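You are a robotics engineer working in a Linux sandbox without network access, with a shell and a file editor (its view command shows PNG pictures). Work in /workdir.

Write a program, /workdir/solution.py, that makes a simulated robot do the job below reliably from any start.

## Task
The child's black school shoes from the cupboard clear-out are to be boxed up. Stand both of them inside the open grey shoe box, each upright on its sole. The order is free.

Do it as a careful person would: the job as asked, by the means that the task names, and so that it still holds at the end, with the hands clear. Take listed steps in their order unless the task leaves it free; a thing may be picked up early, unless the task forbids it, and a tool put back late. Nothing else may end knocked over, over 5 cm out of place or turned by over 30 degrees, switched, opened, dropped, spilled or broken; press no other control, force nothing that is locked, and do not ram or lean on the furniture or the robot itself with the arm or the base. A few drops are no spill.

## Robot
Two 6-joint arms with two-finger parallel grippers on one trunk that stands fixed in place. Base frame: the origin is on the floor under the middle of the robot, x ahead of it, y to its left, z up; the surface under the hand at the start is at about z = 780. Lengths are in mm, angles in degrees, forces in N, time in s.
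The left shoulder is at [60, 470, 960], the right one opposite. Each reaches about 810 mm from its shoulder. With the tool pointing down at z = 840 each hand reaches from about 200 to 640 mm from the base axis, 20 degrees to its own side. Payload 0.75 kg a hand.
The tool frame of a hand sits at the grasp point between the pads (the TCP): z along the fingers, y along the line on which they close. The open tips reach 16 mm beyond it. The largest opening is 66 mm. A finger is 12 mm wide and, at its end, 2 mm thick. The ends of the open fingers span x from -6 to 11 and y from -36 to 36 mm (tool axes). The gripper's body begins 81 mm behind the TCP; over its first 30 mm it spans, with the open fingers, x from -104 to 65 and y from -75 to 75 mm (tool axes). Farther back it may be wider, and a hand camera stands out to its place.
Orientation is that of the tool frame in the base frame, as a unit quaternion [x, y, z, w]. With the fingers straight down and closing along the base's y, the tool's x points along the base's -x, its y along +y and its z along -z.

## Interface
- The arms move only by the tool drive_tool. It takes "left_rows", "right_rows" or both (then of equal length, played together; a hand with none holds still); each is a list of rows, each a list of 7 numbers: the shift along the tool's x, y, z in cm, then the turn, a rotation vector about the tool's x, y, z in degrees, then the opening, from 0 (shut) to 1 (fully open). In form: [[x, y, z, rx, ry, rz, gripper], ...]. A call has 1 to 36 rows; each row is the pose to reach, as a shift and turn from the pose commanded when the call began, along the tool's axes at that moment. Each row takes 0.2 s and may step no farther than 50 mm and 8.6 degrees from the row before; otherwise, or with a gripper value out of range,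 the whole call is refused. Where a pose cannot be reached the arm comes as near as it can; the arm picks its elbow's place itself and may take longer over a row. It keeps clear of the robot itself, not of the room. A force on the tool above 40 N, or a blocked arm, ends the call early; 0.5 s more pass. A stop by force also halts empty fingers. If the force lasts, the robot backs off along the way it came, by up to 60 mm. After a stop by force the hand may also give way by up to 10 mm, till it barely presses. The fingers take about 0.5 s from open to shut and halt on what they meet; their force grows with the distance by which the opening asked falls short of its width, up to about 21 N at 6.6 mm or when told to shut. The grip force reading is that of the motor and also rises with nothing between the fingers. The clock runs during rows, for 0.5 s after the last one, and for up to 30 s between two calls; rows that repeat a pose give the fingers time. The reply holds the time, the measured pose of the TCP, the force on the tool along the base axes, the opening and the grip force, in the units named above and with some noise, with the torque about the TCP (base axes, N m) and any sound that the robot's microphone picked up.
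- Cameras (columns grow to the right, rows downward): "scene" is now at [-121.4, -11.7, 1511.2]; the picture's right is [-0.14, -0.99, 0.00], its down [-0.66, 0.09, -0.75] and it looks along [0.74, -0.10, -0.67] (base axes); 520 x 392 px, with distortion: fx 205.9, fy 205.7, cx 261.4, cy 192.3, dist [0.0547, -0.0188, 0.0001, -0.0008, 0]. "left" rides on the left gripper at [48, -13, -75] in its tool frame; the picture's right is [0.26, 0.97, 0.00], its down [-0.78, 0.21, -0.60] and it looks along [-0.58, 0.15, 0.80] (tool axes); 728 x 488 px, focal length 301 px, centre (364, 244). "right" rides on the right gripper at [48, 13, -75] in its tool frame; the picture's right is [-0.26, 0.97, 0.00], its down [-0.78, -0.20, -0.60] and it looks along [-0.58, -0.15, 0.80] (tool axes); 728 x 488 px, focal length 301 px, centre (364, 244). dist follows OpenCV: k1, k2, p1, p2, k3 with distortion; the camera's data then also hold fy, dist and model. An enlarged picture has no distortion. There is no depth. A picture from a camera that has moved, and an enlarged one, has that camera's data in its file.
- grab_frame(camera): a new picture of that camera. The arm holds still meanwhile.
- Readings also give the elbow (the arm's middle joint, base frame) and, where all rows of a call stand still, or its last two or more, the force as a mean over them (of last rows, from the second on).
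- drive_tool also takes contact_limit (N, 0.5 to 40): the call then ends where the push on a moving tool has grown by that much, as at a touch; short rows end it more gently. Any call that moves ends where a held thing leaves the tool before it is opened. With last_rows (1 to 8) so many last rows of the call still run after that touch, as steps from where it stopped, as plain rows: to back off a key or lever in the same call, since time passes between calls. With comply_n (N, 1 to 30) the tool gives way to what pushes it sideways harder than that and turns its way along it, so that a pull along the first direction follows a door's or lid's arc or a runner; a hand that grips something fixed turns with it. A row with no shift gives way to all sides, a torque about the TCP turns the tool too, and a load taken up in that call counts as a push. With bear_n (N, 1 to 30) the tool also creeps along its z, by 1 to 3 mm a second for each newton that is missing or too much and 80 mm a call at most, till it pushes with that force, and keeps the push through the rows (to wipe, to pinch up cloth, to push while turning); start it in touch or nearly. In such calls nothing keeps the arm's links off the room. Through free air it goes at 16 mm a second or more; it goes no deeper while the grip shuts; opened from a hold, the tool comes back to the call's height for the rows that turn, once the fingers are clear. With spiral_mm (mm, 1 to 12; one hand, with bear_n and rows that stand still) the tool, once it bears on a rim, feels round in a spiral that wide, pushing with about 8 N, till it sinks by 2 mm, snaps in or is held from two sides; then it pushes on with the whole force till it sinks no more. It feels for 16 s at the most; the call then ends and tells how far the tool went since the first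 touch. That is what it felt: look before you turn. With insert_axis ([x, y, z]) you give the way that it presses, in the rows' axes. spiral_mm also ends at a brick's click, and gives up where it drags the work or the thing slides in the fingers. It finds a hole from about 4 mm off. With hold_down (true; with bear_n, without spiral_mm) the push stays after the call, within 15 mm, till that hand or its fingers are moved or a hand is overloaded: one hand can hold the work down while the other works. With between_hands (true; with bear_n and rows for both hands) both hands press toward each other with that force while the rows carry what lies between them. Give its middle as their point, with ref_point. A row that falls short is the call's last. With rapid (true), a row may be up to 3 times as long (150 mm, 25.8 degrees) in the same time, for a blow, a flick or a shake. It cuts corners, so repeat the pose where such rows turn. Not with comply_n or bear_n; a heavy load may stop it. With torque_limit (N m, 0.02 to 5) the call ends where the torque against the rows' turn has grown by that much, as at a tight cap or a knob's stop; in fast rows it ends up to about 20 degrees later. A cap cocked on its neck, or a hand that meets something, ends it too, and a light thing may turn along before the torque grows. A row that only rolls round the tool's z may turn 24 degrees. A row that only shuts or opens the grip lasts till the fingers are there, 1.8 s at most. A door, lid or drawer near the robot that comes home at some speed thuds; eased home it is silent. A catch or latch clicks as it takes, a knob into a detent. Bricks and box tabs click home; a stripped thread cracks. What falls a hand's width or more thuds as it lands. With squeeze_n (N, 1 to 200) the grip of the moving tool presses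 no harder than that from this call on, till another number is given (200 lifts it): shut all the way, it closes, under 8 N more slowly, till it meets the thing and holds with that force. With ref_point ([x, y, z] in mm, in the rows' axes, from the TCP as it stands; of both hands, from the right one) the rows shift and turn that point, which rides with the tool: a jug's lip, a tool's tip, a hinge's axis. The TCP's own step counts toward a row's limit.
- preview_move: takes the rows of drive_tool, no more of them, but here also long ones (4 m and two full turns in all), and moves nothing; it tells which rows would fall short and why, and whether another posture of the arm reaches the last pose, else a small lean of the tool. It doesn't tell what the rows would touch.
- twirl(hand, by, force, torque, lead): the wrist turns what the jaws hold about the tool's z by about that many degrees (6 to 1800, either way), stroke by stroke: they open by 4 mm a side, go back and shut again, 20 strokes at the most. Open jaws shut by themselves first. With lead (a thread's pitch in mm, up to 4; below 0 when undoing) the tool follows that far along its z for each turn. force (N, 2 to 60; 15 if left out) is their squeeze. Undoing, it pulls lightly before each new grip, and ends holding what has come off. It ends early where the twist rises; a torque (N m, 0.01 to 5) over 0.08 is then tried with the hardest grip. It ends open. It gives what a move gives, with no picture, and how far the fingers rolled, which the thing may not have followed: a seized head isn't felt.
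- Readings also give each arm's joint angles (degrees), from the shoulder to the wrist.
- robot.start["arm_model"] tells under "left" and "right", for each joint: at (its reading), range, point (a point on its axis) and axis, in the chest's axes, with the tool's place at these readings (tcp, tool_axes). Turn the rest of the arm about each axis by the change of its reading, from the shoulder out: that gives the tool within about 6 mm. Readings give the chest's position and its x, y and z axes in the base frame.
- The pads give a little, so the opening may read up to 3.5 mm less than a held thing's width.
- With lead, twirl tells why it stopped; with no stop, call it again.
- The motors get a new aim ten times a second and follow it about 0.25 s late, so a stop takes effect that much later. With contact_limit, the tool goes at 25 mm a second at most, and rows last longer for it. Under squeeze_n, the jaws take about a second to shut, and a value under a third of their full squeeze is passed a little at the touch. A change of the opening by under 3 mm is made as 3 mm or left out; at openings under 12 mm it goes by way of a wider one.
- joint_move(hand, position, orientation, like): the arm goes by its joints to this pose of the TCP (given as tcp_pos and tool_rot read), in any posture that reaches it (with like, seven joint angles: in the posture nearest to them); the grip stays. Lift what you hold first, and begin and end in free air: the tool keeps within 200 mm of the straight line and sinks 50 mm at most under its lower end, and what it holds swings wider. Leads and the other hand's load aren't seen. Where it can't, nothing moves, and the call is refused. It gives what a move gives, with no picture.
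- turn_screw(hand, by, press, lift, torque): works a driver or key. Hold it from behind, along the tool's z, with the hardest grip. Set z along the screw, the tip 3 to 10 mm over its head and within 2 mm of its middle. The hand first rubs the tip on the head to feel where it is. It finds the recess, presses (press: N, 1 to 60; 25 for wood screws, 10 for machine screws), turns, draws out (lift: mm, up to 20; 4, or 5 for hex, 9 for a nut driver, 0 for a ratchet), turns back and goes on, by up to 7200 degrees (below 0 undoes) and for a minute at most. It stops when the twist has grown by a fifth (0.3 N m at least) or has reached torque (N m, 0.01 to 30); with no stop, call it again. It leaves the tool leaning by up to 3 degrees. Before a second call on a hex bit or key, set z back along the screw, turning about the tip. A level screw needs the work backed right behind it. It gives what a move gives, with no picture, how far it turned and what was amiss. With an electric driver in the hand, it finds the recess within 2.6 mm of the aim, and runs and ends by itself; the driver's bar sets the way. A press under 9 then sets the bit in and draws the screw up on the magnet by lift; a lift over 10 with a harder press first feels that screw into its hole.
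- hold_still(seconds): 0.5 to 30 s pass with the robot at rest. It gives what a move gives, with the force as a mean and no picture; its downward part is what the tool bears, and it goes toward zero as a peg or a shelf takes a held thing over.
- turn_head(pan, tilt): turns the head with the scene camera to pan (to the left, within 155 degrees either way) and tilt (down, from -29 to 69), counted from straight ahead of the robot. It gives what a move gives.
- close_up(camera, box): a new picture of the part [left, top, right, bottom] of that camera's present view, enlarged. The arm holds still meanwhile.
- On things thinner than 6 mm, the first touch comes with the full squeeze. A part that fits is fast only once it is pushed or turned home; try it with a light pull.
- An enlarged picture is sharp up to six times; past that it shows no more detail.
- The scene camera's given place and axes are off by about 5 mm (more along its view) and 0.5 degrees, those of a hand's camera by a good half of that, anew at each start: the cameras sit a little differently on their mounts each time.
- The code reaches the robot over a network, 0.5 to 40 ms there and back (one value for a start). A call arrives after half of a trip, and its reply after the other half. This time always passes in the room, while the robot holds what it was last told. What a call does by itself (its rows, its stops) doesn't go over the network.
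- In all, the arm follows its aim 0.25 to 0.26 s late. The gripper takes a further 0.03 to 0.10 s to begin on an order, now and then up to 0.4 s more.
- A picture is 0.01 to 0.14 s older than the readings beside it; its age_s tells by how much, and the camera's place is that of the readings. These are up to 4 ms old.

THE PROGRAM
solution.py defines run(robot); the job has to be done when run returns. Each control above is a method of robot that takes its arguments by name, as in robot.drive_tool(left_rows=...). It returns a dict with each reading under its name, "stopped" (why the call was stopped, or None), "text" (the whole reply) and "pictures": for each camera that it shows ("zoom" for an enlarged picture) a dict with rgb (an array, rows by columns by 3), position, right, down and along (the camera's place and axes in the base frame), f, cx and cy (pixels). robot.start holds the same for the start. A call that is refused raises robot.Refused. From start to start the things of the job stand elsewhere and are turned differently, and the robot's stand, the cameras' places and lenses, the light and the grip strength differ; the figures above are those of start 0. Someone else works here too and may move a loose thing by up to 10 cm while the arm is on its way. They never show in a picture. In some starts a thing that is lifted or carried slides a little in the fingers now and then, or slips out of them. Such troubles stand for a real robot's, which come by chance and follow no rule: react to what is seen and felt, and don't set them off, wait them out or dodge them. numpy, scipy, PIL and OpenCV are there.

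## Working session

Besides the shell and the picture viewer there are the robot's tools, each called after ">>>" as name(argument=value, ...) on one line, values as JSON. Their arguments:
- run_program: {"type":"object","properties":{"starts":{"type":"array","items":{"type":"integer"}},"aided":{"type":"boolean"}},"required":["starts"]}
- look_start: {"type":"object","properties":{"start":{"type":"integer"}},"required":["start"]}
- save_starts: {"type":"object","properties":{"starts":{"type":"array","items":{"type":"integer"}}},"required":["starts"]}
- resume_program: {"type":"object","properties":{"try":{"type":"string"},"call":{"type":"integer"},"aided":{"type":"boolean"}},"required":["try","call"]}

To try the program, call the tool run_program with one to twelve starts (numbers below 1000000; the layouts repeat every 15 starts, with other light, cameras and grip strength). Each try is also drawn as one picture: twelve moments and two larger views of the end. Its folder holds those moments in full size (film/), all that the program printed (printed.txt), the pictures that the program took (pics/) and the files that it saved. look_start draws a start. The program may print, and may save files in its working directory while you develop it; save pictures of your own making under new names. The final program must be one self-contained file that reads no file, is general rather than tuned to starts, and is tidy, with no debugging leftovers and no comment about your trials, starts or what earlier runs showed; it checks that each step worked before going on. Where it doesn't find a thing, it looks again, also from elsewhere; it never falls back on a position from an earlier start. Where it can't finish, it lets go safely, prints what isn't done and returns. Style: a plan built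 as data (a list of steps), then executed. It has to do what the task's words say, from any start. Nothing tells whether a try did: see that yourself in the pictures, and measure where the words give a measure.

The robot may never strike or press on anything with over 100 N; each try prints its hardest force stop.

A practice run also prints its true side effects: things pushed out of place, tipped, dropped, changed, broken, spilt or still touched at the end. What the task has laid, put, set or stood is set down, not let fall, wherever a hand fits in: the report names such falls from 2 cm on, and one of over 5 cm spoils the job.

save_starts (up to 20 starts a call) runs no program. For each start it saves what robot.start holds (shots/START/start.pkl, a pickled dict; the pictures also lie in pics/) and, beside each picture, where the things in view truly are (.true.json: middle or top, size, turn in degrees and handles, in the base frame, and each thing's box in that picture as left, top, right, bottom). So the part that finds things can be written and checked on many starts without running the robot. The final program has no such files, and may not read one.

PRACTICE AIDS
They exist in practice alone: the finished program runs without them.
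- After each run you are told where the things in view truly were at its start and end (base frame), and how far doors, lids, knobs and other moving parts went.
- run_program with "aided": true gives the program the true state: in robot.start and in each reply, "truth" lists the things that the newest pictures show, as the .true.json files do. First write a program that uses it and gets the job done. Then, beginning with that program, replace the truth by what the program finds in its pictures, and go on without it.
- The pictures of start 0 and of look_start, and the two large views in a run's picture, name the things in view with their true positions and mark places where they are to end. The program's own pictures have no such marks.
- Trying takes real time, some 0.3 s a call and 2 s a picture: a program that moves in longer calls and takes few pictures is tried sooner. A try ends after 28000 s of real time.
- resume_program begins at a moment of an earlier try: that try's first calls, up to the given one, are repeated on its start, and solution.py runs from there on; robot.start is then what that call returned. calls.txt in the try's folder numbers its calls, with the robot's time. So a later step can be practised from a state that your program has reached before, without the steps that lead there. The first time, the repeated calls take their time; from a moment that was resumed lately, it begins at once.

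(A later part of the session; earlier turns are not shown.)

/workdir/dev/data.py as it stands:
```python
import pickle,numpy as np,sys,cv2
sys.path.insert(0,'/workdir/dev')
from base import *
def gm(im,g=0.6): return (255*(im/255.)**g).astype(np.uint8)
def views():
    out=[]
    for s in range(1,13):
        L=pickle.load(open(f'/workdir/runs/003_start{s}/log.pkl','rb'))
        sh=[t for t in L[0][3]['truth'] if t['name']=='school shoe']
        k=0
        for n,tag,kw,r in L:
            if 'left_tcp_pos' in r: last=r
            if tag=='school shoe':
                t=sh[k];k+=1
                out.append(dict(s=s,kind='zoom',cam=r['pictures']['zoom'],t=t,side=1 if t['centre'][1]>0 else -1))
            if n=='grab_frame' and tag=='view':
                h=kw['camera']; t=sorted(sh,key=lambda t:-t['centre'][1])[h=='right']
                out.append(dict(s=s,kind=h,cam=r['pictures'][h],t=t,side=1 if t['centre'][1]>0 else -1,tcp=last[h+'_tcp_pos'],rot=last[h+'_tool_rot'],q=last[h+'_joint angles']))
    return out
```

```bash
cd /workdir; cat > dev/t.py <<'EOF'
import sys; sys.path.insert(0,'dev')
from shape import *
T,ex,ps=pickle.load(open('dev/shape.pkl','rb'))
T=T.copy(); T[:,[0,2,5,8]]+=1.0; T[:,[1,3,6,9]]-=.5
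for r in T: print('    ['+', '.join(f'{v:.1f}' for v in r)+'],')
EOF
python3 dev/t.py > dev/table.txt
cat > dev/p1_geometry.py <<EOF
"""Stand the two black school shoes upright in the open grey shoe box.

Lengths are in mm and angles in degrees; a pose is a 4 x 4 matrix in the base frame.
"""
from collections import namedtuple
from itertools import product

import cv2
import numpy as np
from scipy.interpolate import CubicSpline
from scipy.ndimage import gaussian_filter1d
from scipy.spatial import cKDTree
from scipy.spatial.transform import Rotation

# ---------------------------------------------------------------- shapes

BENCH_Z = 780.0
BOX_OUTER = np.array([155.5, 95.5])     # half length and half width
BOX_INNER = np.array([152.0, 92.0])
BOX_HEIGHT, BOX_FLOOR = 116.0, 4.0
FULL_OPENING = 66.0

# The right-foot shoe: x to the toe, z up from the sole. Each row is one place round the shoe:
# sole edge (x, y), side (x, y, z), shoulder (x, y, z), middle of the collar's roll (x, y, z).
SHOE_TABLE = np.array([
$(cat dev/table.txt)
])
SOLE_HEIGHT, WELT_WIDTH, COLLAR_RADIUS, TOE_SPRING = 8.9, 6.8, 3.5, 7.5


def shoe_rings(count=96):
    """The right-foot shoe's surface as closed rings, from the sole to the collar's inner edge."""
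    rows = len(SHOE_TABLE)
    spline = CubicSpline(np.arange(rows + 1), np.vstack([SHOE_TABLE, SHOE_TABLE[:1]]), bc_type="periodic")
    places = np.arange(count) * rows / count
    value, slope = spline(places), spline(places, 1)
    up = np.array([0.0, 0.0, 1.0])

    def outward(column):
        return unit(np.c_[-slope[:, column + 1], slope[:, column], np.zeros(count)])

    sole = np.c_[value[:, :2], TOE_SPRING * np.clip((value[:, 0] - 41) / 63, 0, 1) ** 2]
    collar = value[:, 8:]
    upper = CubicSpline(range(4), [sole + SOLE_HEIGHT * up - WELT_WIDTH * outward(0), value[:, 2:5], value[:, 5:8],
                                   collar + COLLAR_RADIUS * (0.6 * outward(8) - 0.8 * up)], bc_type="natural")
    roll = [collar + COLLAR_RADIUS * (np.cos(a) * outward(8) + np.sin(a) * up) for a in np.linspace(0, np.pi, 5)]
    return np.array([sole, sole + SOLE_HEIGHT / 2 * up, sole + SOLE_HEIGHT * up, *upper(np.linspace(0, 3, 13)), *roll])


# ---------------------------------------------------------------- poses

def unit(v):
    return v / (np.linalg.norm(v, axis=-1, keepdims=True) + 1e-12)


def wrap(angle):
    return (angle + 180.0) % 360.0 - 180.0


def pose(position=(0, 0, 0), rotation=np.eye(3)):
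    result = np.eye(4)
    result[:3, :3], result[:3, 3] = rotation, position
    return result


def turn(x=0.0, y=0.0, z=0.0):
    return Rotation.from_rotvec([x, y, z], degrees=True).as_matrix()


def turn_of(rotation):
    return Rotation.from_matrix(rotation[:3, :3]).as_rotvec(degrees=True)


def standing(x, y, yaw, z=BENCH_Z):
    return pose((x, y, z), turn(z=yaw))


def shifted(where, x=0.0, y=0.0, z=0.0):
    return pose((x, y, z)) @ where


def place(where, points):
    return points @ where[:3, :3].T + where[:3, 3]


def yaw_of(where):
    return np.degrees(np.arctan2(where[1, 0] - where[0, 1], where[0, 0] + where[1, 1]))


def tilt_of(where):
    return np.degrees(np.arccos(np.clip(where[2, 2], -1, 1)))


def gap_between(a, b):
    """Distance and angle from one pose to another."""
    return np.linalg.norm(a[:3, 3] - b[:3, 3]), np.linalg.norm(turn_of(a[:3, :3] @ b[:3, :3].T))


inverse = np.linalg.inv
POINT_DOWN = pose(rotation=np.diag([-1.0, 1.0, -1.0]))
SHOE_RINGS = {foot: shoe_rings() * [1, foot, 1] for foot in (1, -1)}     # 1: right foot, -1: left foot

EOF
cat > dev/exp_lib.py <<'EOF'

class View:
    def __init__(self, picture, correction=np.eye(4)):
        self.rgb = picture["rgb"]
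        axes = np.stack([picture["right"], picture["down"], picture["along"]], 1)
        self.pose = correction @ pose(picture["position"], axes)
        self.focal = np.array([picture["f"], picture.get("fy", picture["f"])])
        self.centre = np.array([picture["cx"], picture["cy"]])
        self.dist = picture.get("dist", np.zeros(5))
        soft = cv2.GaussianBlur(self.rgb.astype(np.float32), (0, 0), 0.7)
        self.red = np.log(soft[..., 0] + 8)
        self.grey = np.log(soft.mean(2) + 8)
        self.free = np.ones(self.red.shape, np.uint8)
    def project(self, points):
        local = (points - self.pose[:3, 3]) @ self.pose[:3, :3]
        flat = local[..., :2] / np.maximum(local[..., 2:], 5.0)
        r2 = np.minimum((flat ** 2).sum(-1, keepdims=True), 3.0)
        return self.centre + self.focal * flat * (1 + self.dist[0] * r2 + self.dist[1] * r2 ** 2)

def outline(uv,step=4):
    lo=uv.min((0,1))-4; g=np.round((uv-lo)*16).astype(np.int32)
    w,h=(uv.max((0,1))-lo+5).astype(int)
    m=np.zeros((h,w),np.uint8)
    cv2.polylines(m,list(g),True,1,1,8,4); cv2.polylines(m,list(np.ascontiguousarray(g.transpose(1,0,2))),False,1,1,8,4)
    c=max(cv2.findContours(m,cv2.RETR_EXTERNAL,cv2.CHAIN_APPROX_NONE)[0],key=len)[:,0]+lo
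    t=gaussian_filter1d(c,4,axis=0,order=1,mode='wrap')[::step]; c=c[::step]
    t=unit(t); n=np.stack([-t[:,1],t[:,0]],1)
    flat=uv.reshape(-1,2); _,near=cKDTree(flat).query(c,8)
    d=flat[near]-c[:,None]
    sc=(d*n[:,None]).sum(2)-0.15*abs((d*t[:,None]).sum(2))
    idx,first=np.unique(near[np.arange(len(c)),sc.argmax(1)],return_index=True)
    return idx,n[first]
def search(F,ok,p,n,reach,sig):
    pad=int(3*sig)+1; s=np.arange(-reach-pad,reach+pad+.1,.5)
    q=(p[:,None]+s[None,:,None]*n[:,None]).astype(np.float32)
    prof=cv2.remap(F,q,None,cv2.INTER_LINEAR,borderMode=cv2.BORDER_REPLICATE)
    g=gaussian_filter1d(prof,sig*2,axis=1,order=1)*2*sig*2.5
    k=2*pad; g=g[:,k:-k]; s=s[k:-k]
    good=cv2.remap(ok,np.ascontiguousarray(q[:,k:-k]),None,cv2.INTER_NEAREST).all(1)
    j=np.clip((g*(1-.3*(s/reach)**2)).argmax(1),1,len(s)-2); i=np.arange(len(p))
    a,b,c=g[i,j-1],g[i,j],g[i,j+1]
    off=s[j]+.5*np.clip(.5*(a-c)/np.minimum(a-2*b+c,-1e-9),-1,1)
    return off,np.clip((b-.12)/.4,0,1)*good
def fit_shoe(v,M,foot,pivot,st,sr,sched):
    M0=M.copy()
    for reach,sig,inner in sched:
        P=place(M,SHOE_RINGS[foot]); uv=v.project(P); idx,n=outline(uv); flat=uv.reshape(-1,2); Pf=P.reshape(-1,3)
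        off,w=search(v.red,v.free,flat[idx],n,reach,sig)
        if inner:
            k=uv[-3]; t=unit(np.roll(k,-1,0)-np.roll(k,1,0)); n2=np.stack([-t[:,1],t[:,0]],1); n2*=np.sign(((k-k.mean(0))*n2).sum())
            ring=len(uv)-5+(uv[-5:]*n2).sum(2).argmin(0); i2=(ring*96+np.arange(96))[::2]; n2=n2[::2]
            o2,w2=search(v.grey,v.free,flat[i2],n2,reach,sig)
            idx=np.r_[idx,i2];n=np.r_[n,n2];off=np.r_[off,o2];w=np.r_[w,w2]
        Q=Pf[idx]; Jp=np.stack([((v.project(Q+.1*e)-flat[idx])*n).sum(1)*10 for e in np.eye(3)],1)
        D=M@inverse(M0); c=place(D,pivot)
        J=np.c_[Jp,np.radians(np.cross(Q-c,Jp))]; Pi=np.diag([st**-2.]*3+[sr**-2.]*3); e=-np.r_[c-pivot,turn_of(D)]
        d=np.zeros(6); s=reach/3
        for it in range(5):
            r=off-J@d; ww=w/(1+(r/(s*(1.6-.3*it)))**2)/s**2/4
            d=np.linalg.solve((J.T*ww)@J+Pi,(J.T*ww)@off+Pi@e)
        M=pose(c+d[:3],turn(*d[3:]))@pose(-c)@M
    return M,np.sqrt((np.minimum(r**2,9)*w).sum()/w.sum())

LOG=[]; OUT=[]
def say(*a): OUT.append(' '.join(str(np.round(x,1)) if not isinstance(x,str) and x is not None else str(x) for x in a))
class Arm:
    def __init__(s,robot,h):
        s.r=robot; s.h=h; s.last=robot.start; s.aim=s.read(); s.grip=1.; s.E=np.eye(3); s.e=np.zeros(3)
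        s.sh=np.array([60,470 if h=='left' else -470])
    def read(s): return pose(s.last[s.h+'_tcp_pos'],Rotation.from_quat(s.last[s.h+'_tool_rot']).as_matrix())
    def true(s): T=s.read(); return pose(T[:3,3]+s.e,s.E@T[:3,:3])
    def learn(s,T): R=s.read(); s.E=T[:3,:3]@R[:3,:3].T; s.e=T[:3,3]-R[:3,3]
    def call(s,name,tag,**kw):
        r=getattr(s.r,name)(**kw); LOG.append((name,tag,kw,r))
        if 'left_tcp_pos' in r: s.last=r
        return r
    def go(s,T,tag='',lag=False,step=40,grip=None,hold=0,**kw):
        if grip is not None: s.grip=grip
        G=pose(T[:3,3]-s.e,s.E.T@T[:3,:3]); R=s.read()
        if lag: G=pose(G[:3,3]+s.aim[:3,3]-R[:3,3],s.aim[:3,:3]@R[:3,:3].T@G[:3,:3])
        def hy(T):
            az=np.degrees(np.arctan2(*(T[:2,3]-s.sh)[::-1])); y=az+wrap(yaw_of(T@POINT_DOWN)-az)
            return y,turn_of((T@POINT_DOWN)[:3,:3]@turn(z=-y))
        y0,l0=hy(s.aim); y1,l1=hy(G); p0=s.aim[:3,3]; p1=G[:3,3]
        n=int(max(np.linalg.norm(p1-p0)/step,(abs(y1-y0)+np.linalg.norm(l1-l0))/7.5))+1
        path=[pose(p0+t*(p1-p0),turn(*(l0+t*(l1-l0)))@turn(z=y0+t*(y1-y0)))@POINT_DOWN for t in np.arange(1,n+1)/n]+[G]*hold
        for k in range(0,len(path),22):
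            rel=[inverse(s.aim)@P for P in path[k:k+22]]
            r=s.call('drive_tool',tag,**{s.h+'_rows':[[*(D[:3,3]/10),*turn_of(D),s.grip] for D in rel]},**kw)
            s.aim=path[k:k+22][-1]
            if r['stopped']: s.aim=s.read(); break
        N=s.true()
        say(tag,s.h,'err',N[:3,3]-T[:3,3],turn_of(N@inverse(T)),'F',r[s.h+'_wrist_force'],'w',r[s.h+'_grip_width'],r[s.h+'_finger_force'],r['stopped'],r.get('sound'))
        return r
    def view(s,tag):
        r=s.call('grab_frame',tag,camera=s.h); v=View(r['pictures'][s.h],s.true()@inverse(s.read()))
        w=s.last[s.h+'_grip_width']/2
        for sg in (1,-1):
            P=np.array([[x*hx,sg*(w+y),z] for z,hx,th in ((17,8,4),(-45,20,29),(-60,20,29)) for x in (1,-1) for y in (-2,th)])
            cv2.fillConvexPoly(v.free,cv2.convexHull(np.clip(v.project(place(s.true(),P)),-3000,3000).astype(np.int32)),0)
        v.free=cv2.erode(v.free,np.ones((15,15),np.uint8))
        for t in r.get('truth',[]):
            if t['name']=='school shoe': say('   truth',t['centre'],t['yaw'],t['tilt'],t['foot_top_z'])
        return v
def show(v,M,foot,name):
    im=(255*(v.rgb[:,:,::-1]/255.)**.6).astype(np.uint8).copy(); im[v.free==0]//=2
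    uv=v.project(place(M,SHOE_RINGS[foot])); idx,n=outline(uv)
    for p in np.r_[uv.reshape(-1,2)[idx],uv[-1]]: cv2.circle(im,tuple(np.round(p).astype(int)),1,(0,255,0),-1)
    cv2.imwrite(name,im)
def finish():
    import pickle; pickle.dump(LOG,open('log.pkl','wb')); open('out.txt','w').write('\n'.join(OUT)+'\n')
EOF
cat dev/p1_geometry.py dev/exp_lib.py > solution.py; cat >> solution.py <<'EOF'

def run(robot):
    np.set_printoptions(suppress=True)
    L=Arm(robot,'left'); A=Arm(robot,'right')
    L.go(pose([230,480,1080])@POINT_DOWN)
    t=[t for t in robot.start['truth'] if t['name']=='school shoe' and t['centre'][1]<0][0]
    foot=-1; M=standing(*t['centre'][:2],t['yaw']); home=M.copy()
    WIDE=[(30,4,0),(24,3,0),(16,3,0),(12,2,1),(8,1.5,1),(5,1,1),(4,1,1)]
    for k,(gx,wall,cam,gz) in enumerate([(-28,1,0,44),(-28,-1,180,44),(-45,1,180,40),(-18,-1,0,50)]):
        G=pose([gx,wall*26+2,gz],turn(z=cam))@POINT_DOWN
        say('=====',gx,wall,cam,gz)
        A.go(shifted(M@G,z=130),'look',grip=.5)
        for up in (50,):
            v=A.view('look'); M2,rms=fit_shoe(v,M,foot,A.true()[:3,3],8,3,WIDE); A.learn(M@inverse(M2)@A.true()); say('cal',A.e,turn_of(A.E),rms)
            A.go(shifted(M@G,z=up),'pre'); A.go(shifted(M@G,z=up-8),'pre2',lag=True)
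        v=A.view('pre'); M2,rms=fit_shoe(v,M,foot,A.true()[:3,3],5,1.5,WIDE[2:]); show(v,M2,foot,f'd{k}_0.png'); A.learn(M@inverse(M2)@A.true()); say('cal',A.e,turn_of(A.E),rms)
        A.go(M@G,'down',lag=True,step=12)
        A.go(M@G,'shut',lag=True,grip=0,hold=3)
        v=A.view('shut'); M2,rms=fit_shoe(v,M,foot,A.true()[:3,3],5,3,WIDE[2:]); show(v,M2,foot,f'd{k}_1.png')
        H=inverse(M2)@A.true(); say('held',H[:3,3],turn_of(H@inverse(G)),rms)
        for tag,T in (('lift',shifted(M@G,z=130)),('swing',shifted(M@pose(rotation=turn(z=40))@G,y=-80,z=130)),('back',shifted(M@G,z=40))):
            A.go(T,tag,step=25)
            v=A.view(tag); M2,rms=fit_shoe(v,A.true()@inverse(H),foot,A.true()[:3,3],4,8,WIDE[:1]+WIDE)
            if tag=='lift':
                show(v,M2,foot,f'd{k}_2.png'); sc=View(robot.start['pictures']['scene']); u=sc.project(A.true()[:3,3]+[0,0,20])
                A.call('close_up',tag,camera='scene',box=[int(u[0]-60),int(u[1]-45),int(u[0]+60),int(u[1]+45)])
            H=inverse(M2)@A.true(); say('held',H[:3,3],turn_of(H@inverse(G)),rms,'tilt',tilt_of(M2))
        A.go(shifted(M@H,z=10),'low',lag=True,step=12)
        A.go(shifted(M@H,z=-2),'set',lag=True,step=5)
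        v=A.view('set')
        A.go(A.true(),'open',lag=True,grip=.4,hold=2)
        A.go(shifted(M@H,z=100),'up',step=25)
        r=A.call('grab_frame','',camera='right'); t=[t for t in r['truth'] if t['name']=='school shoe' and t['centre'][1]<0][0]
        say('now',t['centre'],t['yaw'],t['tilt']); M=standing(*t['centre'][:2],t['yaw'])
    finish()
EOF
python3 -c "import solution"
```

```text
(no output)
```

>>> run_program(starts=[1], aided=true)

```text
start 1: the program ran to its end; ended at 83 s after 87 calls; force stops 1, the hardest at 47 N; side effects: none; picture: runs/005_start1/film.png
truly, at the start (base frame, mm): school shoe middle [422.0, 288.0, 815.0], turned -54.0 degrees; shoe box top [431.0, -8.0, 784.0], turned -3.0 degrees; school shoe middle [435.0, -348.0, 815.0], turned 90.0 degrees; shoe box middle [431.0, -8.0, 838.0], turned -3.0 degrees; trainer middle [695.0, -346.0, 836.0], turned 179.0 degrees; trainer middle [695.0, -459.0, 836.0], turned -178.0 degrees
truly, at the end (base frame, mm): school shoe middle [422.0, 288.0, 815.0], turned -54.0 degrees; shoe box top [431.0, -8.0, 784.0], turned -3.0 degrees; school shoe middle [360.0, -328.0, 815.0], turned 83.0 degrees; trainer middle [695.0, -346.0, 836.0], turned 179.0 degrees; trainer middle [695.0, -459.0, 836.0], turned -178.0 degrees; shoe box middle [431.0, -8.0, 838.0], turned -3.0 degrees; smooth leather loafer middle [700.0, -591.0, 823.0], turned 179.0 degrees
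```

```bash
cd /workdir/runs/005_start1; cat out.txt | cut -c1-170; python3 -c "
import cv2,numpy as np,glob
z=sorted(glob.glob('pics/*zoom.png'))
rows=[np.hstack([cv2.resize(cv2.imread(f'd{k}_{j}.png'),(485,325)) for j in (0,2)]+[cv2.resize((255*(cv2.imread(z[k])/255.)**.6).astype(np.uint8),(431,325))]) for k in range(4)]
cv2.imwrite('/workdir/dev/a.png',np.vstack(rows))"
```

```text
 left err [ 2.2 -0.4 -2.9] [-0.8  0.1 -0.1] F [6.5 1.2 1.5] w 66.0 0.0 None None
===== -28 1 0 44
look right err [ 0.3  2.1 -6.2] [ 0.2  1.3 -0.2] F [14.5  3.7 -0.6] w 33.0 0.0 None None
   truth [422. 288. 815.] -54.0 0 [780. 850.]
   truth [ 435. -348.  815.] 90.0 0 [780. 850.]
cal [-1.7  2.9 -5.9] [ 0.7 -0.3 -2.9] 0.7
pre right err [1.1 1.8 6.8] [ 0.6 -0.7 -0.1] F [1.  1.5 6. ] w 33.0 0.0 None None
pre2 right err [ 0.8 -0.4 -0.4] [0.1 0.1 0. ] F [1.6 1.3 6.1] w 33.0 0.0 None None
   truth [422. 288. 815.] -54.0 0 [780. 850.]
   truth [ 369. -332.  815.] 91.0 0 [780. 850.]
cal [ 1.7  3.4 -5.6] [ 0.8 -0.7 -2.8] 2.1
down right err [13.4 -1.  28.5] [-0.1 -3.5  0.8] F [4.7 1.4 3. ] w 33.0 0.0 stopped in row 4 (right hand): the force on the tool passed its limit at 47 N (the readings ar
shut right err [ 0.9 -1.3  5.2] [ 0.  -0.1 -0. ] F [2.3 0.7 6. ] w 0.0 25.7 None None
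   truth [422. 288. 815.] -54.0 0 [780. 850.]
   truth [ 370. -333.  815.] 91.0 0 [780. 850.]
held [-29.3  26.8  49.2] [-0.1 -0.   0.3] 2.4
lift right err [ -1.2  -1.9 -11.4] [-0.5  2.1 -0.3] F [ 3.1 -0.1 -8.4] w 0.0 25.8 None None
   truth [422. 288. 815.] -54.0 0 [780. 850.]
   truth [ 368. -333.  815.] 89.0 0 [780. 850.]
held [-29.5  25.5  49.9] [-3.2  2.3  3.4] 2.0 tilt 5.6
swing right err [-3.2  1.4  1. ] [ 0.3  0.3 -0.2] F [-12.    0.4  -2.9] w 0.0 25.6 None None
   truth [422. 288. 815.] -54.0 0 [780. 850.]
   truth [ 368. -333.  815.] 89.0 0 [780. 850.]
held [-29.6  25.2  50.3] [-4.   3.8  4.6] 1.3 tilt 5.9
back right err [ 1.2 -1.1  6.3] [ 0.2 -0.4 -0. ] F [ 0.7 -0.4  6.9] w 0.0 25.9 None None
   truth [422. 288. 815.] -54.0 0 [780. 850.]
   truth [ 368. -333.  815.] 89.0 0 [780. 850.]
held [-29.6  25.3  50.3] [-3.8  3.8  7.2] 1.8 tilt 5.2
low right err [-0.9  0.9 -1. ] [ 0.3  0.5 -0.8] F [2.3 0.3 6.3] w 0.0 26.1 None None
set right err [0.4 0.1 0.4] [-0.2 -0.3  0.5] F [ 1.9 -0.8  6.3] w 0.0 25.1 None None
   truth [422. 288. 815.] -54.0 0 [780. 850.]
   truth [ 368. -333.  815.] 89.0 0 [780. 850.]
open right err [1.8 0.3 0.8] [ 0.1 -0.4 -0.1] F [3.5 1.4 1.2] w 25.5 0.0 None None
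up right err [-3.6 -1.5 -9.9] [-0.7  1.7 -0.3] F [ 1.7  0.4 -8.8] w 25.8 0.0 None None
now [ 359. -335.  815.] 85.0 0
===== -28 -1 180 44
look right err [-0.3  0.  -7.2] [-0.4  1.4  0.4] F [ 6.8  2.2 -4.9] w 33.0 0.1 None None
   truth [422. 288. 815.] -54.0 0 [780. 850.]
   truth [ 359. -335.  815.] 85.0 0 [780. 850.]
cal [ 1.6 -0.4 -7. ] [-0.4 -0.2 -0.9] 0.6
pre right err [1.3 1.3 9.1] [ 0.2 -0.4  0.2] F [ 0.3 -0.4  5.5] w 33.0 0.1 None None
pre2 right err [-0.2  0.2 -2.9] [-0.1  0.3 -0.3] F [1.2 0.7 6.3] w 33.0 0.2 None None
   truth [422. 288. 815.] -54.0 0 [780. 850.]
   truth [ 359. -335.  815.] 85.0 0 [780. 850.]
cal [ 1.7 -1.  -6. ] [-0.5 -0.3 -1.5] 1.1
down right err [ 0.1  0.1 -0.4] [0.  0.1 0.1] F [1.5 1.5 7. ] w 33.0 0.1 None None
shut right err [ 1.3 -0.5 -0.9] [-0.1 -0.5 -0.2] F [7.5 1.9 9.3] w 3.7 32.7 None None
   truth [422. 288. 815.] -54.0 0 [780. 850.]
   truth [ 356. -335.  818.] 84.0 6 [778. 859.]
held [-26.4 -30.1  51. ] [-1.9  0.6 -0.5] 1.3
lift right err [ -2.3  -1.3 -13. ] [-0.7  2.1  0.1] F [  2.4  -0.3 -11.1] w 3.7 33.4 None None
   truth [422. 288. 815.] -54.0 0 [780. 850.]
   truth [ 352. -336.  938.] 85.0 9 [897. 979.]
held [-25.7 -28.9  49.1] [-4.7 -1.  -0.6] 1.1 tilt 7.0
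swing right err [-3.   1.2 -9.7] [-0.3  1.9 -0.4] F [  0.5   1.4 -11. ] w 3.7 33.4 None None
   truth [422. 288. 815.] -54.0 0 [780. 850.]
   truth [ 353. -415.  941.] 124.0 8 [898. 984.]
held [-27.9 -27.1  43.1] [-6.3 -0.5 -0.2] 1.1 tilt 8.1
back right err [ 1.3 -0.9  5.4] [ 0.  -0.2 -0. ] F [ 0.8 -0.2  5.3] w 3.7 33.1 None None
   truth [422. 288. 815.] -54.0 0 [780. 850.]
   truth [ 356. -335.  865.] 85.0 6 [824. 905.]
held [-24.5 -24.5  46. ] [-10.2   3.   -1.2] 1.7 tilt 10.5
low right err [-0.5  1.  -0.6] [ 0.   0.3 -0.2] F [ 1.1 -0.2  5. ] w 3.7 33.2 None None
set right err [1.4 0.8 1.8] [ 0.  -0.4 -0.1] F [ 2.7 -0.4  9.6] w 3.7 33.3 None None
   truth [422. 288. 815.] -54.0 0 [780. 850.]
   truth [ 359. -331.  817.] 84.0 3 [780. 854.]
open right err [-0.7 -0.5 -1. ] [-0.1  0.1  0.2] F [0.4 0.1 5.7] w 26.9 0.1 None None
up right err [ -3.8  -1.5 -10.2] [-0.7  1.7 -0.2] F [ 1.9  1.4 -9.6] w 26.9 0.0 None None
now [ 361. -331.  815.] 84.0 0
===== -45 1 180 40
look right err [ 2.7  0.1 -3.1] [-0.3  0.4  0.1] F [12.1  5.3 -1.2] w 32.6 0.0 None None
   truth [422. 288. 815.] -54.0 0 [780. 850.]
   truth [ 361. -331.  815.] 84.0 0 [780. 850.]
cal [ 4.  -0.6 -8. ] [-0.4 -0.9 -2.1] 0.6
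pre right err [ 2.6 -0.5  7.7] [ 0.1 -0.5 -0.2] F [0.  0.8 5.7] w 32.6 0.1 None None
pre2 right err [ 0.  -0.5 -1.3] [ 0.   0.  -0.1] F [ 0.9 -1.5  7.1] w 32.6 0.0 None None
   truth [422. 288. 815.] -54.0 0 [780. 850.]
   truth [ 361. -331.  815.] 84.0 0 [780. 850.]
cal [ 1.9 -1.3 -5. ] [-0.  -0.3 -2.4] 0.6
down right err [-1.  -0.2 -0.2] [ 0.3  0.3 -0.1] F [ 1.7 -0.3  6.7] w 32.6 0.1 None None
shut right err [-0.5  0.4 -0.7] [-0.1 -0.   0.6] F [ 2.2 -1.2 11.8] w 3.1 33.1 None None
   truth [422. 288. 815.] -54.0 0 [780. 850.]
   truth [ 365. -335.  815.] 78.0 0 [780. 850.]
held [-44.7  28.1  40. ] [1.  2.1 5.5] 1.2
lift right err [-3.3 -0.2 -8.2] [-0.8  1.8  0.1] F [  2.1   2.  -11.6] w 3.1 32.8 None None
   truth [422. 288. 815.] -54.0 0 [780. 850.]
   truth [ 362. -336.  936.] 77.0 2 [898. 974.]
held [-44.8  28.3  39.8] [0.7 2.5 6.1] 1.2 tilt 1.8
swing right err [-2.7  2.1  1.8] [ 0.1  0.4 -0.3] F [-12.4   1.   -5.1] w 3.1 33.1 None None
   truth [422. 288. 815.] -54.0 0 [780. 850.]
   truth [ 367. -409.  948.] 117.0 1 [912. 984.]
held [-44.2  28.2  39.2] [0.2 1.9 6.2] 1.2 tilt 2.2
back right err [-0.7 -0.8  5.7] [ 0.2 -0.2  0.1] F [ 0.5 -1.   6. ] w 3.1 33.1 None None
   truth [422. 288. 815.] -54.0 0 [780. 850.]
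   truth [ 365. -337.  861.] 77.0 1 [826. 897.]
held [-44.9  28.   39.4] [-0.   1.6  6.6] 1.1 tilt 1.9
low right err [ 1.   0.5 -1.4] [ 0.1  0.2 -0.8] F [ 0.8 -0.5  6.2] w 3.1 32.5 None None
set right err [ 1.4 -0.5  1.9] [-0.1 -0.5  0.3] F [ 1.7 -2.9 15.6] w 3.1 32.6 None None
   truth [422. 288. 815.] -54.0 0 [780. 850.]
   truth [ 363. -332.  815.] 83.0 0 [780. 850.]
open right err [-0.5  1.  -1.4] [-0.2  0.2  0.3] F [0.9 0.  6.7] w 25.8 0.1 None None
up right err [-3.5 -1.2 -6.9] [-0.8  1.5  0. ] F [ 1.9  1.4 -9.1] w 25.8 0.0 None None
now [ 363. -332.  815.] 83.0 0
===== -18 -1 0 50
look right err [-2.6 -0.5  1.2] [ 0.   0.2 -0. ] F [-11.1  -3.6  -3.6] w 33.0 0.1 None None
   truth [422. 288. 815.] -54.0 0 [780. 850.]
   truth [ 363. -332.  815.] 83.0 0 [780. 850.]
cal [-2.2  1.1 -6.1] [ 1.1 -0.4 -3.1] 0.4
pre right err [-0.7 -0.   7.2] [ 0.2 -0.3 -0.2] F [ 0.6 -0.7  4.9] w 33.0 0.1 None None
pre2 right err [ 0.3  0.1 -0.1] [ 0.1 -0.1  0.1] F [1.2 0.4 5.8] w 33.0 0.1 None None
   truth [422. 288. 815.] -54.0 0 [780. 850.]
   truth [ 363. -332.  815.] 83.0 0 [780. 850.]
cal [-2.   3.  -5.1] [ 1.  -0.5 -2.6] 0.7
down right err [ 0.2  1.5 -0.3] [-0.4  0.2  0.2] F [1.3 0.6 7. ] w 33.0 0.1 None None
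shut right err [ 1.5  1.  -1. ] [ 0.1 -0.  -0.5] F [ 8.6  5.4 12.1] w 4.8 33.0 None None
   truth [422. 288. 815.] -54.0 0 [780. 850.]
   truth [ 364. -331.  819.] 81.0 7 [778. 860.]
held [-19.7 -24.4  46.5] [-0.4  0.7 -0.6] 1.4
lift right err [ -1.9  -1.3 -12.4] [-0.8  2.3 -0.4] F [  2.3   1.  -10.7] w 4.4 33.3 None None
   truth [422. 288. 815.] -54.0 0 [780. 850.]
   truth [ 358. -335.  940.] 84.0 12 [896. 984.]
held [-18.3 -23.9  45.4] [-3.2 -3.1 -1.5] 1.2 tilt 6.7
swing right err [-0.3  1.9 -8.2] [-0.2  1.9 -0.2] F [16.3  3.3 -1.5] w 4.4 32.9 None None
   truth [422. 288. 815.] -54.0 0 [780. 850.]
   truth [ 361. -415.  944.] 124.0 12 [899. 990.]
held [-17.9 -23.5  45.7] [-5.1 -1.5 -1.8] 0.7 tilt 6.7
back right err [-0.3 -1.5  5.2] [-0.1  0.2  0.2] F [ 0.2 -1.4  4.1] w 4.4 32.5 None None
   truth [422. 288. 815.] -54.0 0 [780. 850.]
   truth [ 361. -336.  866.] 85.0 10 [824. 908.]
held [-16.7 -23.6  45.8] [-4.3 -1.9 -1.5] 0.9 tilt 5.0
low right err [-0.2  0.5  0.3] [ 0.3 -0.2 -0.2] F [ 1.1 -1.5  5.2] w 4.4 33.1 None None
set right err [0.9 2.2 4.6] [ 0.3 -0.7 -0.5] F [-9.6 -4.1 20.3] w 4.1 32.7 None None
   truth [422. 288. 815.] -54.0 0 [780. 850.]
   truth [ 364. -329.  818.] 83.0 5 [778. 858.]
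open right err [ 0.1 -1.2 -6.4] [-0.6  0.3  0.4] F [-0.3 -0.8  5.7] w 26.2 0.1 None None
up right err [-2.8 -0.7 -9.9] [-0.7  1.9  0.1] F [ 1.8  2.7 -7.9] w 26.2 0.1 None None
now [ 360. -328.  815.] 83.0 0
```

View /workdir/dev/a.png

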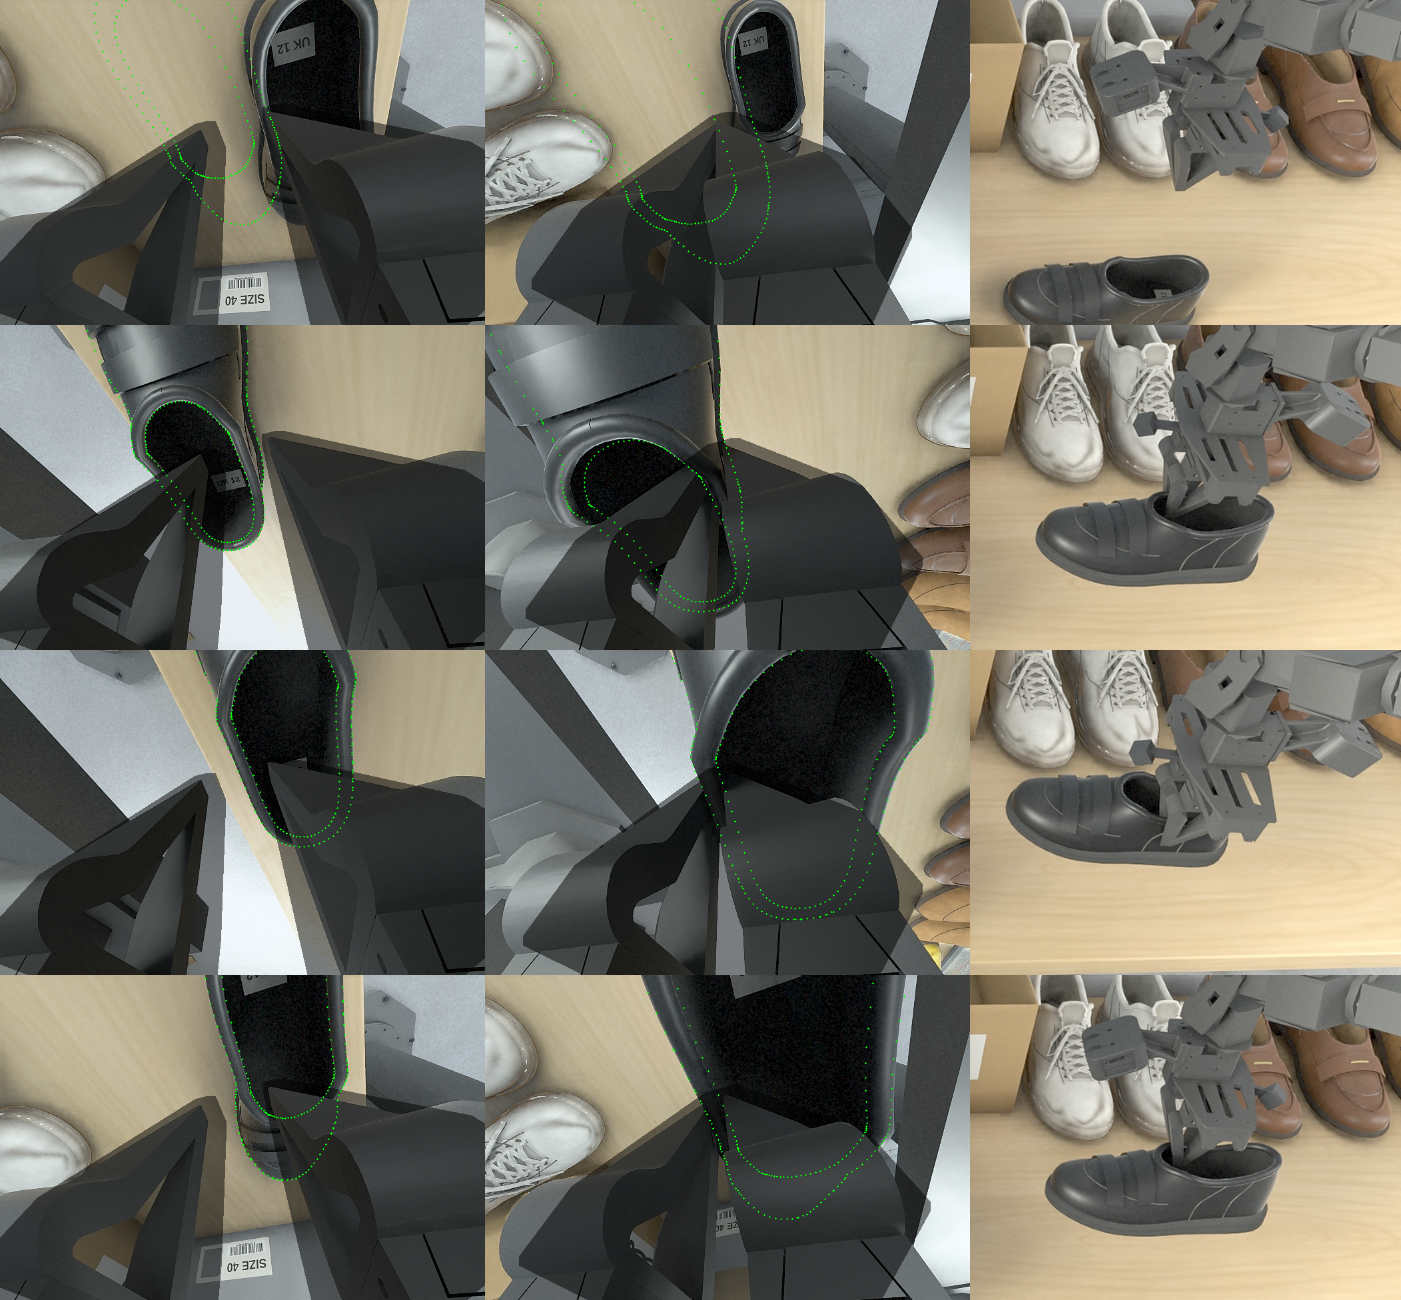

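```bash
cd /workdir; python3 - <<'EOF'
import cv2,numpy as np,glob,pickle
ims=[]
for s in (2,5,8,11):
    L=pickle.load(open(f'runs/003_start{s}/log.pkl','rb'))
    for n,tag,kw,r in L:
        if tag=='shoe box':
            rgb=r['pictures']['zoom']['rgb']; f=cv2.GaussianBlur(rgb.astype(np.float32),(0,0),.7)+8
            b=np.log(f[...,2]/f[...,0]); g=np.clip((b+.7)*255,0,255).astype(np.uint8)
            ims.append(np.hstack([rgb[:,:,::-1],cv2.cvtColor(g,8)])[30:370])
cv2.imwrite('dev/a.png',np.vstack(ims))
EOF
cat dev/p1_geometry.py dev/exp_lib.py > solution.py; cat >> solution.py <<'EOF'

def run(robot):
    np.set_printoptions(suppress=True)
    arms={h:Arm(robot,h) for h in ('left','right')}
    park={'left':pose([230,480,1080])@POINT_DOWN,'right':pose([200,-620,1080])@POINT_DOWN}
    WIDE=[(30,4,0),(24,3,0),(16,3,0),(12,2,1),(8,1.5,1),(5,1,1),(4,1,1)]
    arms['right'].go(park['right'])
    for h,foot in (('left',1),('right',-1)):
      A=arms[h]
      def truth():
        r=A.call('grab_frame','truth',camera=h); t=[t for t in r['truth'] if t['name']=='school shoe' and t['centre'][1]*foot>0][0]
        return standing(*t['centre'][:2],t['yaw']),t
      t=[t for t in robot.start['truth'] if t['name']=='school shoe' and t['centre'][1]*foot>0][0]; M=standing(*t['centre'][:2],t['yaw'])
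      for k,(gx,wall,cam,gz) in enumerate([(-45,1,0,50),(-45,-1,180,50),(-45,1,180,50),(-45,-1,0,50)]):
        if h=='right': gx=-55
        G=pose([gx,foot*(wall*25-1.5),gz],turn(z=cam+(0 if wall>0 else -5*foot)))@POINT_DOWN
        say('=====',h,gx,'medial' if wall>0 else 'lateral',cam,gz)
        n0=len(OUT)
        for rep in range(2):
            A.go(shifted(M@G,z=110),'look',grip=.5)
            v=A.view('look'); M,_=truth(); M2,rms=fit_shoe(v,M,foot,A.true()[:3,3],8,3,WIDE); A.learn(M@inverse(M2)@A.true())
            A.go(shifted(M@G,z=50),'pre'); A.go(shifted(M@G,z=40),'pre2',lag=True)
            M3,_=truth()
            if gap_between(M,M3)[0]<3: break
            M=M3
        v=A.view('pre'); M2,rms=fit_shoe(v,M,foot,A.true()[:3,3],5,1.5,WIDE[2:]); A.learn(M@inverse(M2)@A.true())
        A.go(M@G,'down',lag=True,step=5,contact_limit=10)
        v=A.view('down')
        del OUT[n0:-4]
        A.go(M@G,'shut',lag=True,grip=0,hold=3); n0=len(OUT)
        v=A.view('shut'); t1=truth()[1]
        A.go(shifted(M@G,z=130),'lift',step=25); v=A.view('lift'); t2=truth()[1]
        sc=View(robot.start['pictures']['scene']); u=sc.project(A.true()[:3,3]+[0,0,0])
        A.call('close_up','lift',camera='scene',box=[int(u[0]-60),int(u[1]-45),int(u[0]+60),int(u[1]+45)])
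        tl=A.true()
        A.go(shifted(M@G,z=30),'back',step=25); v=A.view('back'); t3=truth()[1]; tb=A.true()
        del OUT[n0:]
        for t in (t1,t2,t3): say('   t',t['centre'],t['yaw']-yaw_of(M),t['tilt'],t['foot_top_z'])
        say('   tool lift',tl[2,3]-gz,turn_of(inverse(M)@tl@inverse(G)),'back',tb[2,3]-gz,turn_of(inverse(M)@tb@inverse(G)))
        A.go(shifted(M@G,z=-8),'set',lag=True,step=3,contact_limit=6)
        A.go(A.true(),'open',lag=True,grip=.3,hold=2); n0=len(OUT)
        A.go(shifted(M@G,z=100),'up',step=25)
        M2,t=truth(); del OUT[n0:]; say('now',(inverse(M)@M2)[:2,3],yaw_of(inverse(M)@M2),t['tilt']); M=M2
      A.go(park[h])
    finish()
EOF
```

```text
(no output)
```

View /workdir/dev/a.png

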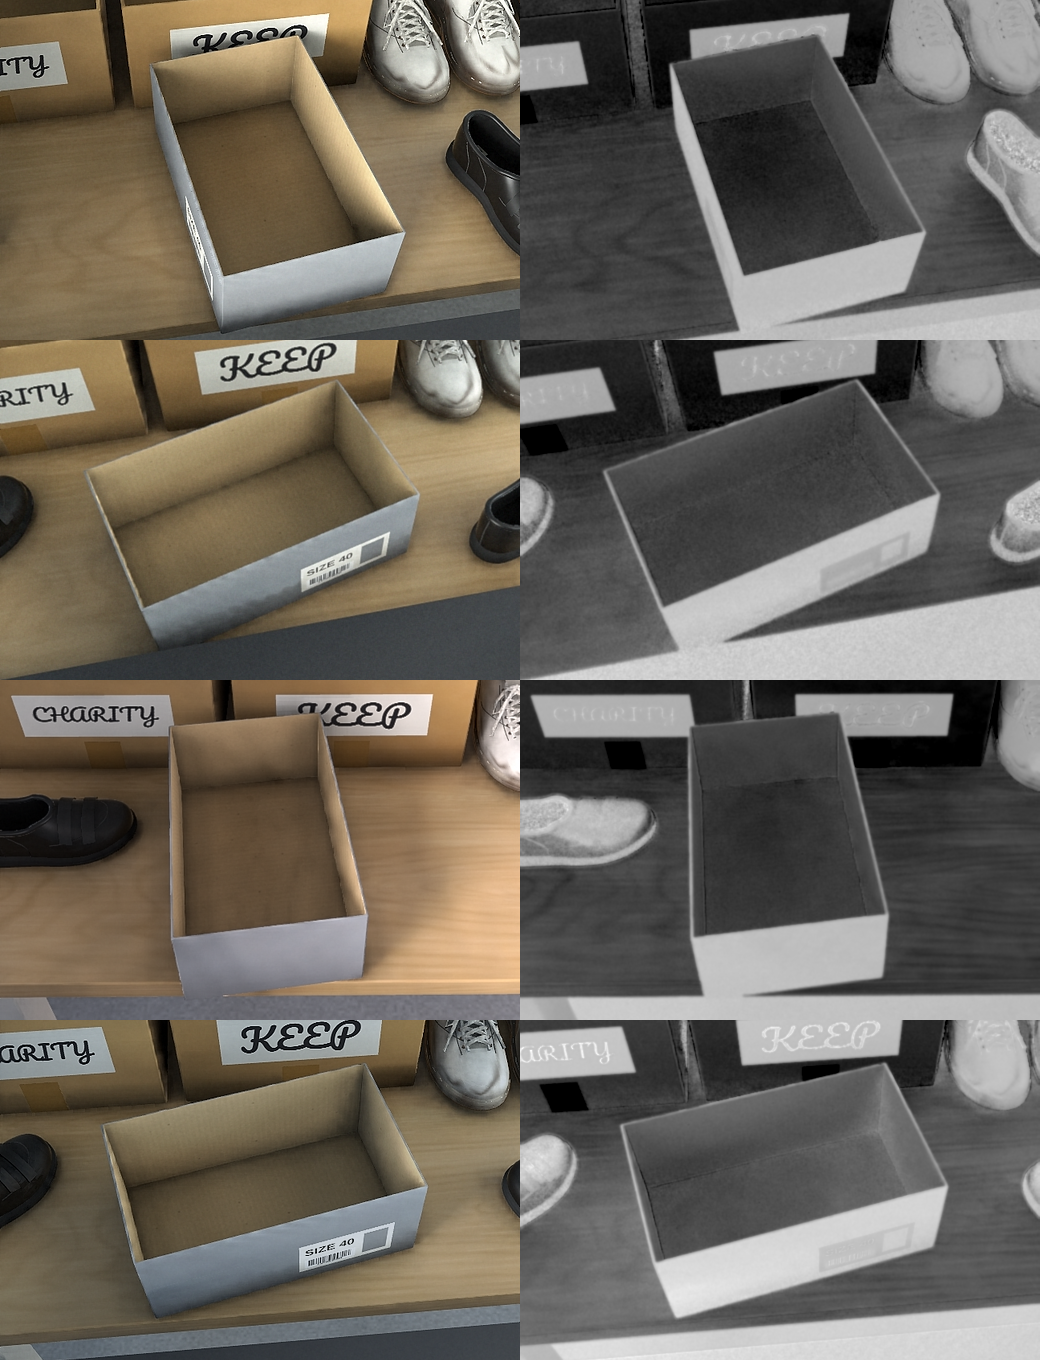

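>>> run_program(starts=[8,14], aided=true)

```text
start 8: the program ran to its end; ended at 164 s after 191 calls; force stops 0; side effects: none; picture: runs/006_start8/film.png
truly, at the start (base frame, mm): school shoe middle [488.0, 313.0, 815.0], turned -81.0 degrees; shoe box top [436.0, 52.0, 784.0], turned -172.0 degrees; school shoe middle [464.0, -417.0, 815.0], turned -111.0 degrees; shoe box middle [436.0, 52.0, 838.0], turned -172.0 degrees; trainer middle [695.0, -296.0, 836.0], turned 179.0 degrees; trainer middle [695.0, -409.0, 836.0], turned -178.0 degrees
truly, at the end (base frame, mm): school shoe middle [480.0, 313.0, 815.0], turned -82.0 degrees; shoe box top [436.0, 52.0, 784.0], turned -172.0 degrees; school shoe middle [473.0, -411.0, 815.0], turned -112.0 degrees

start 14: the program ran to its end; ended at 161 s after 197 calls; force stops 0; side effects: none; picture: runs/006_start14/film.png
truly, at the start (base frame, mm): school shoe middle [386.0, 205.0, 815.0], turned -124.0 degrees; shoe box top [374.0, -62.0, 784.0], turned -16.0 degrees; school shoe middle [355.0, -424.0, 815.0], turned 64.0 degrees; shoe box middle [374.0, -62.0, 838.0], turned -16.0 degrees; trainer middle [645.0, -396.0, 836.0], turned 179.0 degrees; trainer middle [645.0, -509.0, 836.0], turned -178.0 degrees; keep box middle [790.0, -165.0, 865.0], turned -90.0 degrees
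truly, at the end (base frame, mm): school shoe middle [359.0, 299.0, 815.0], turned -121.0 degrees; shoe box top [374.0, -62.0, 784.0], turned -16.0 degrees; school shoe middle [349.0, -428.0, 815.0], turned 65.0 degrees
```

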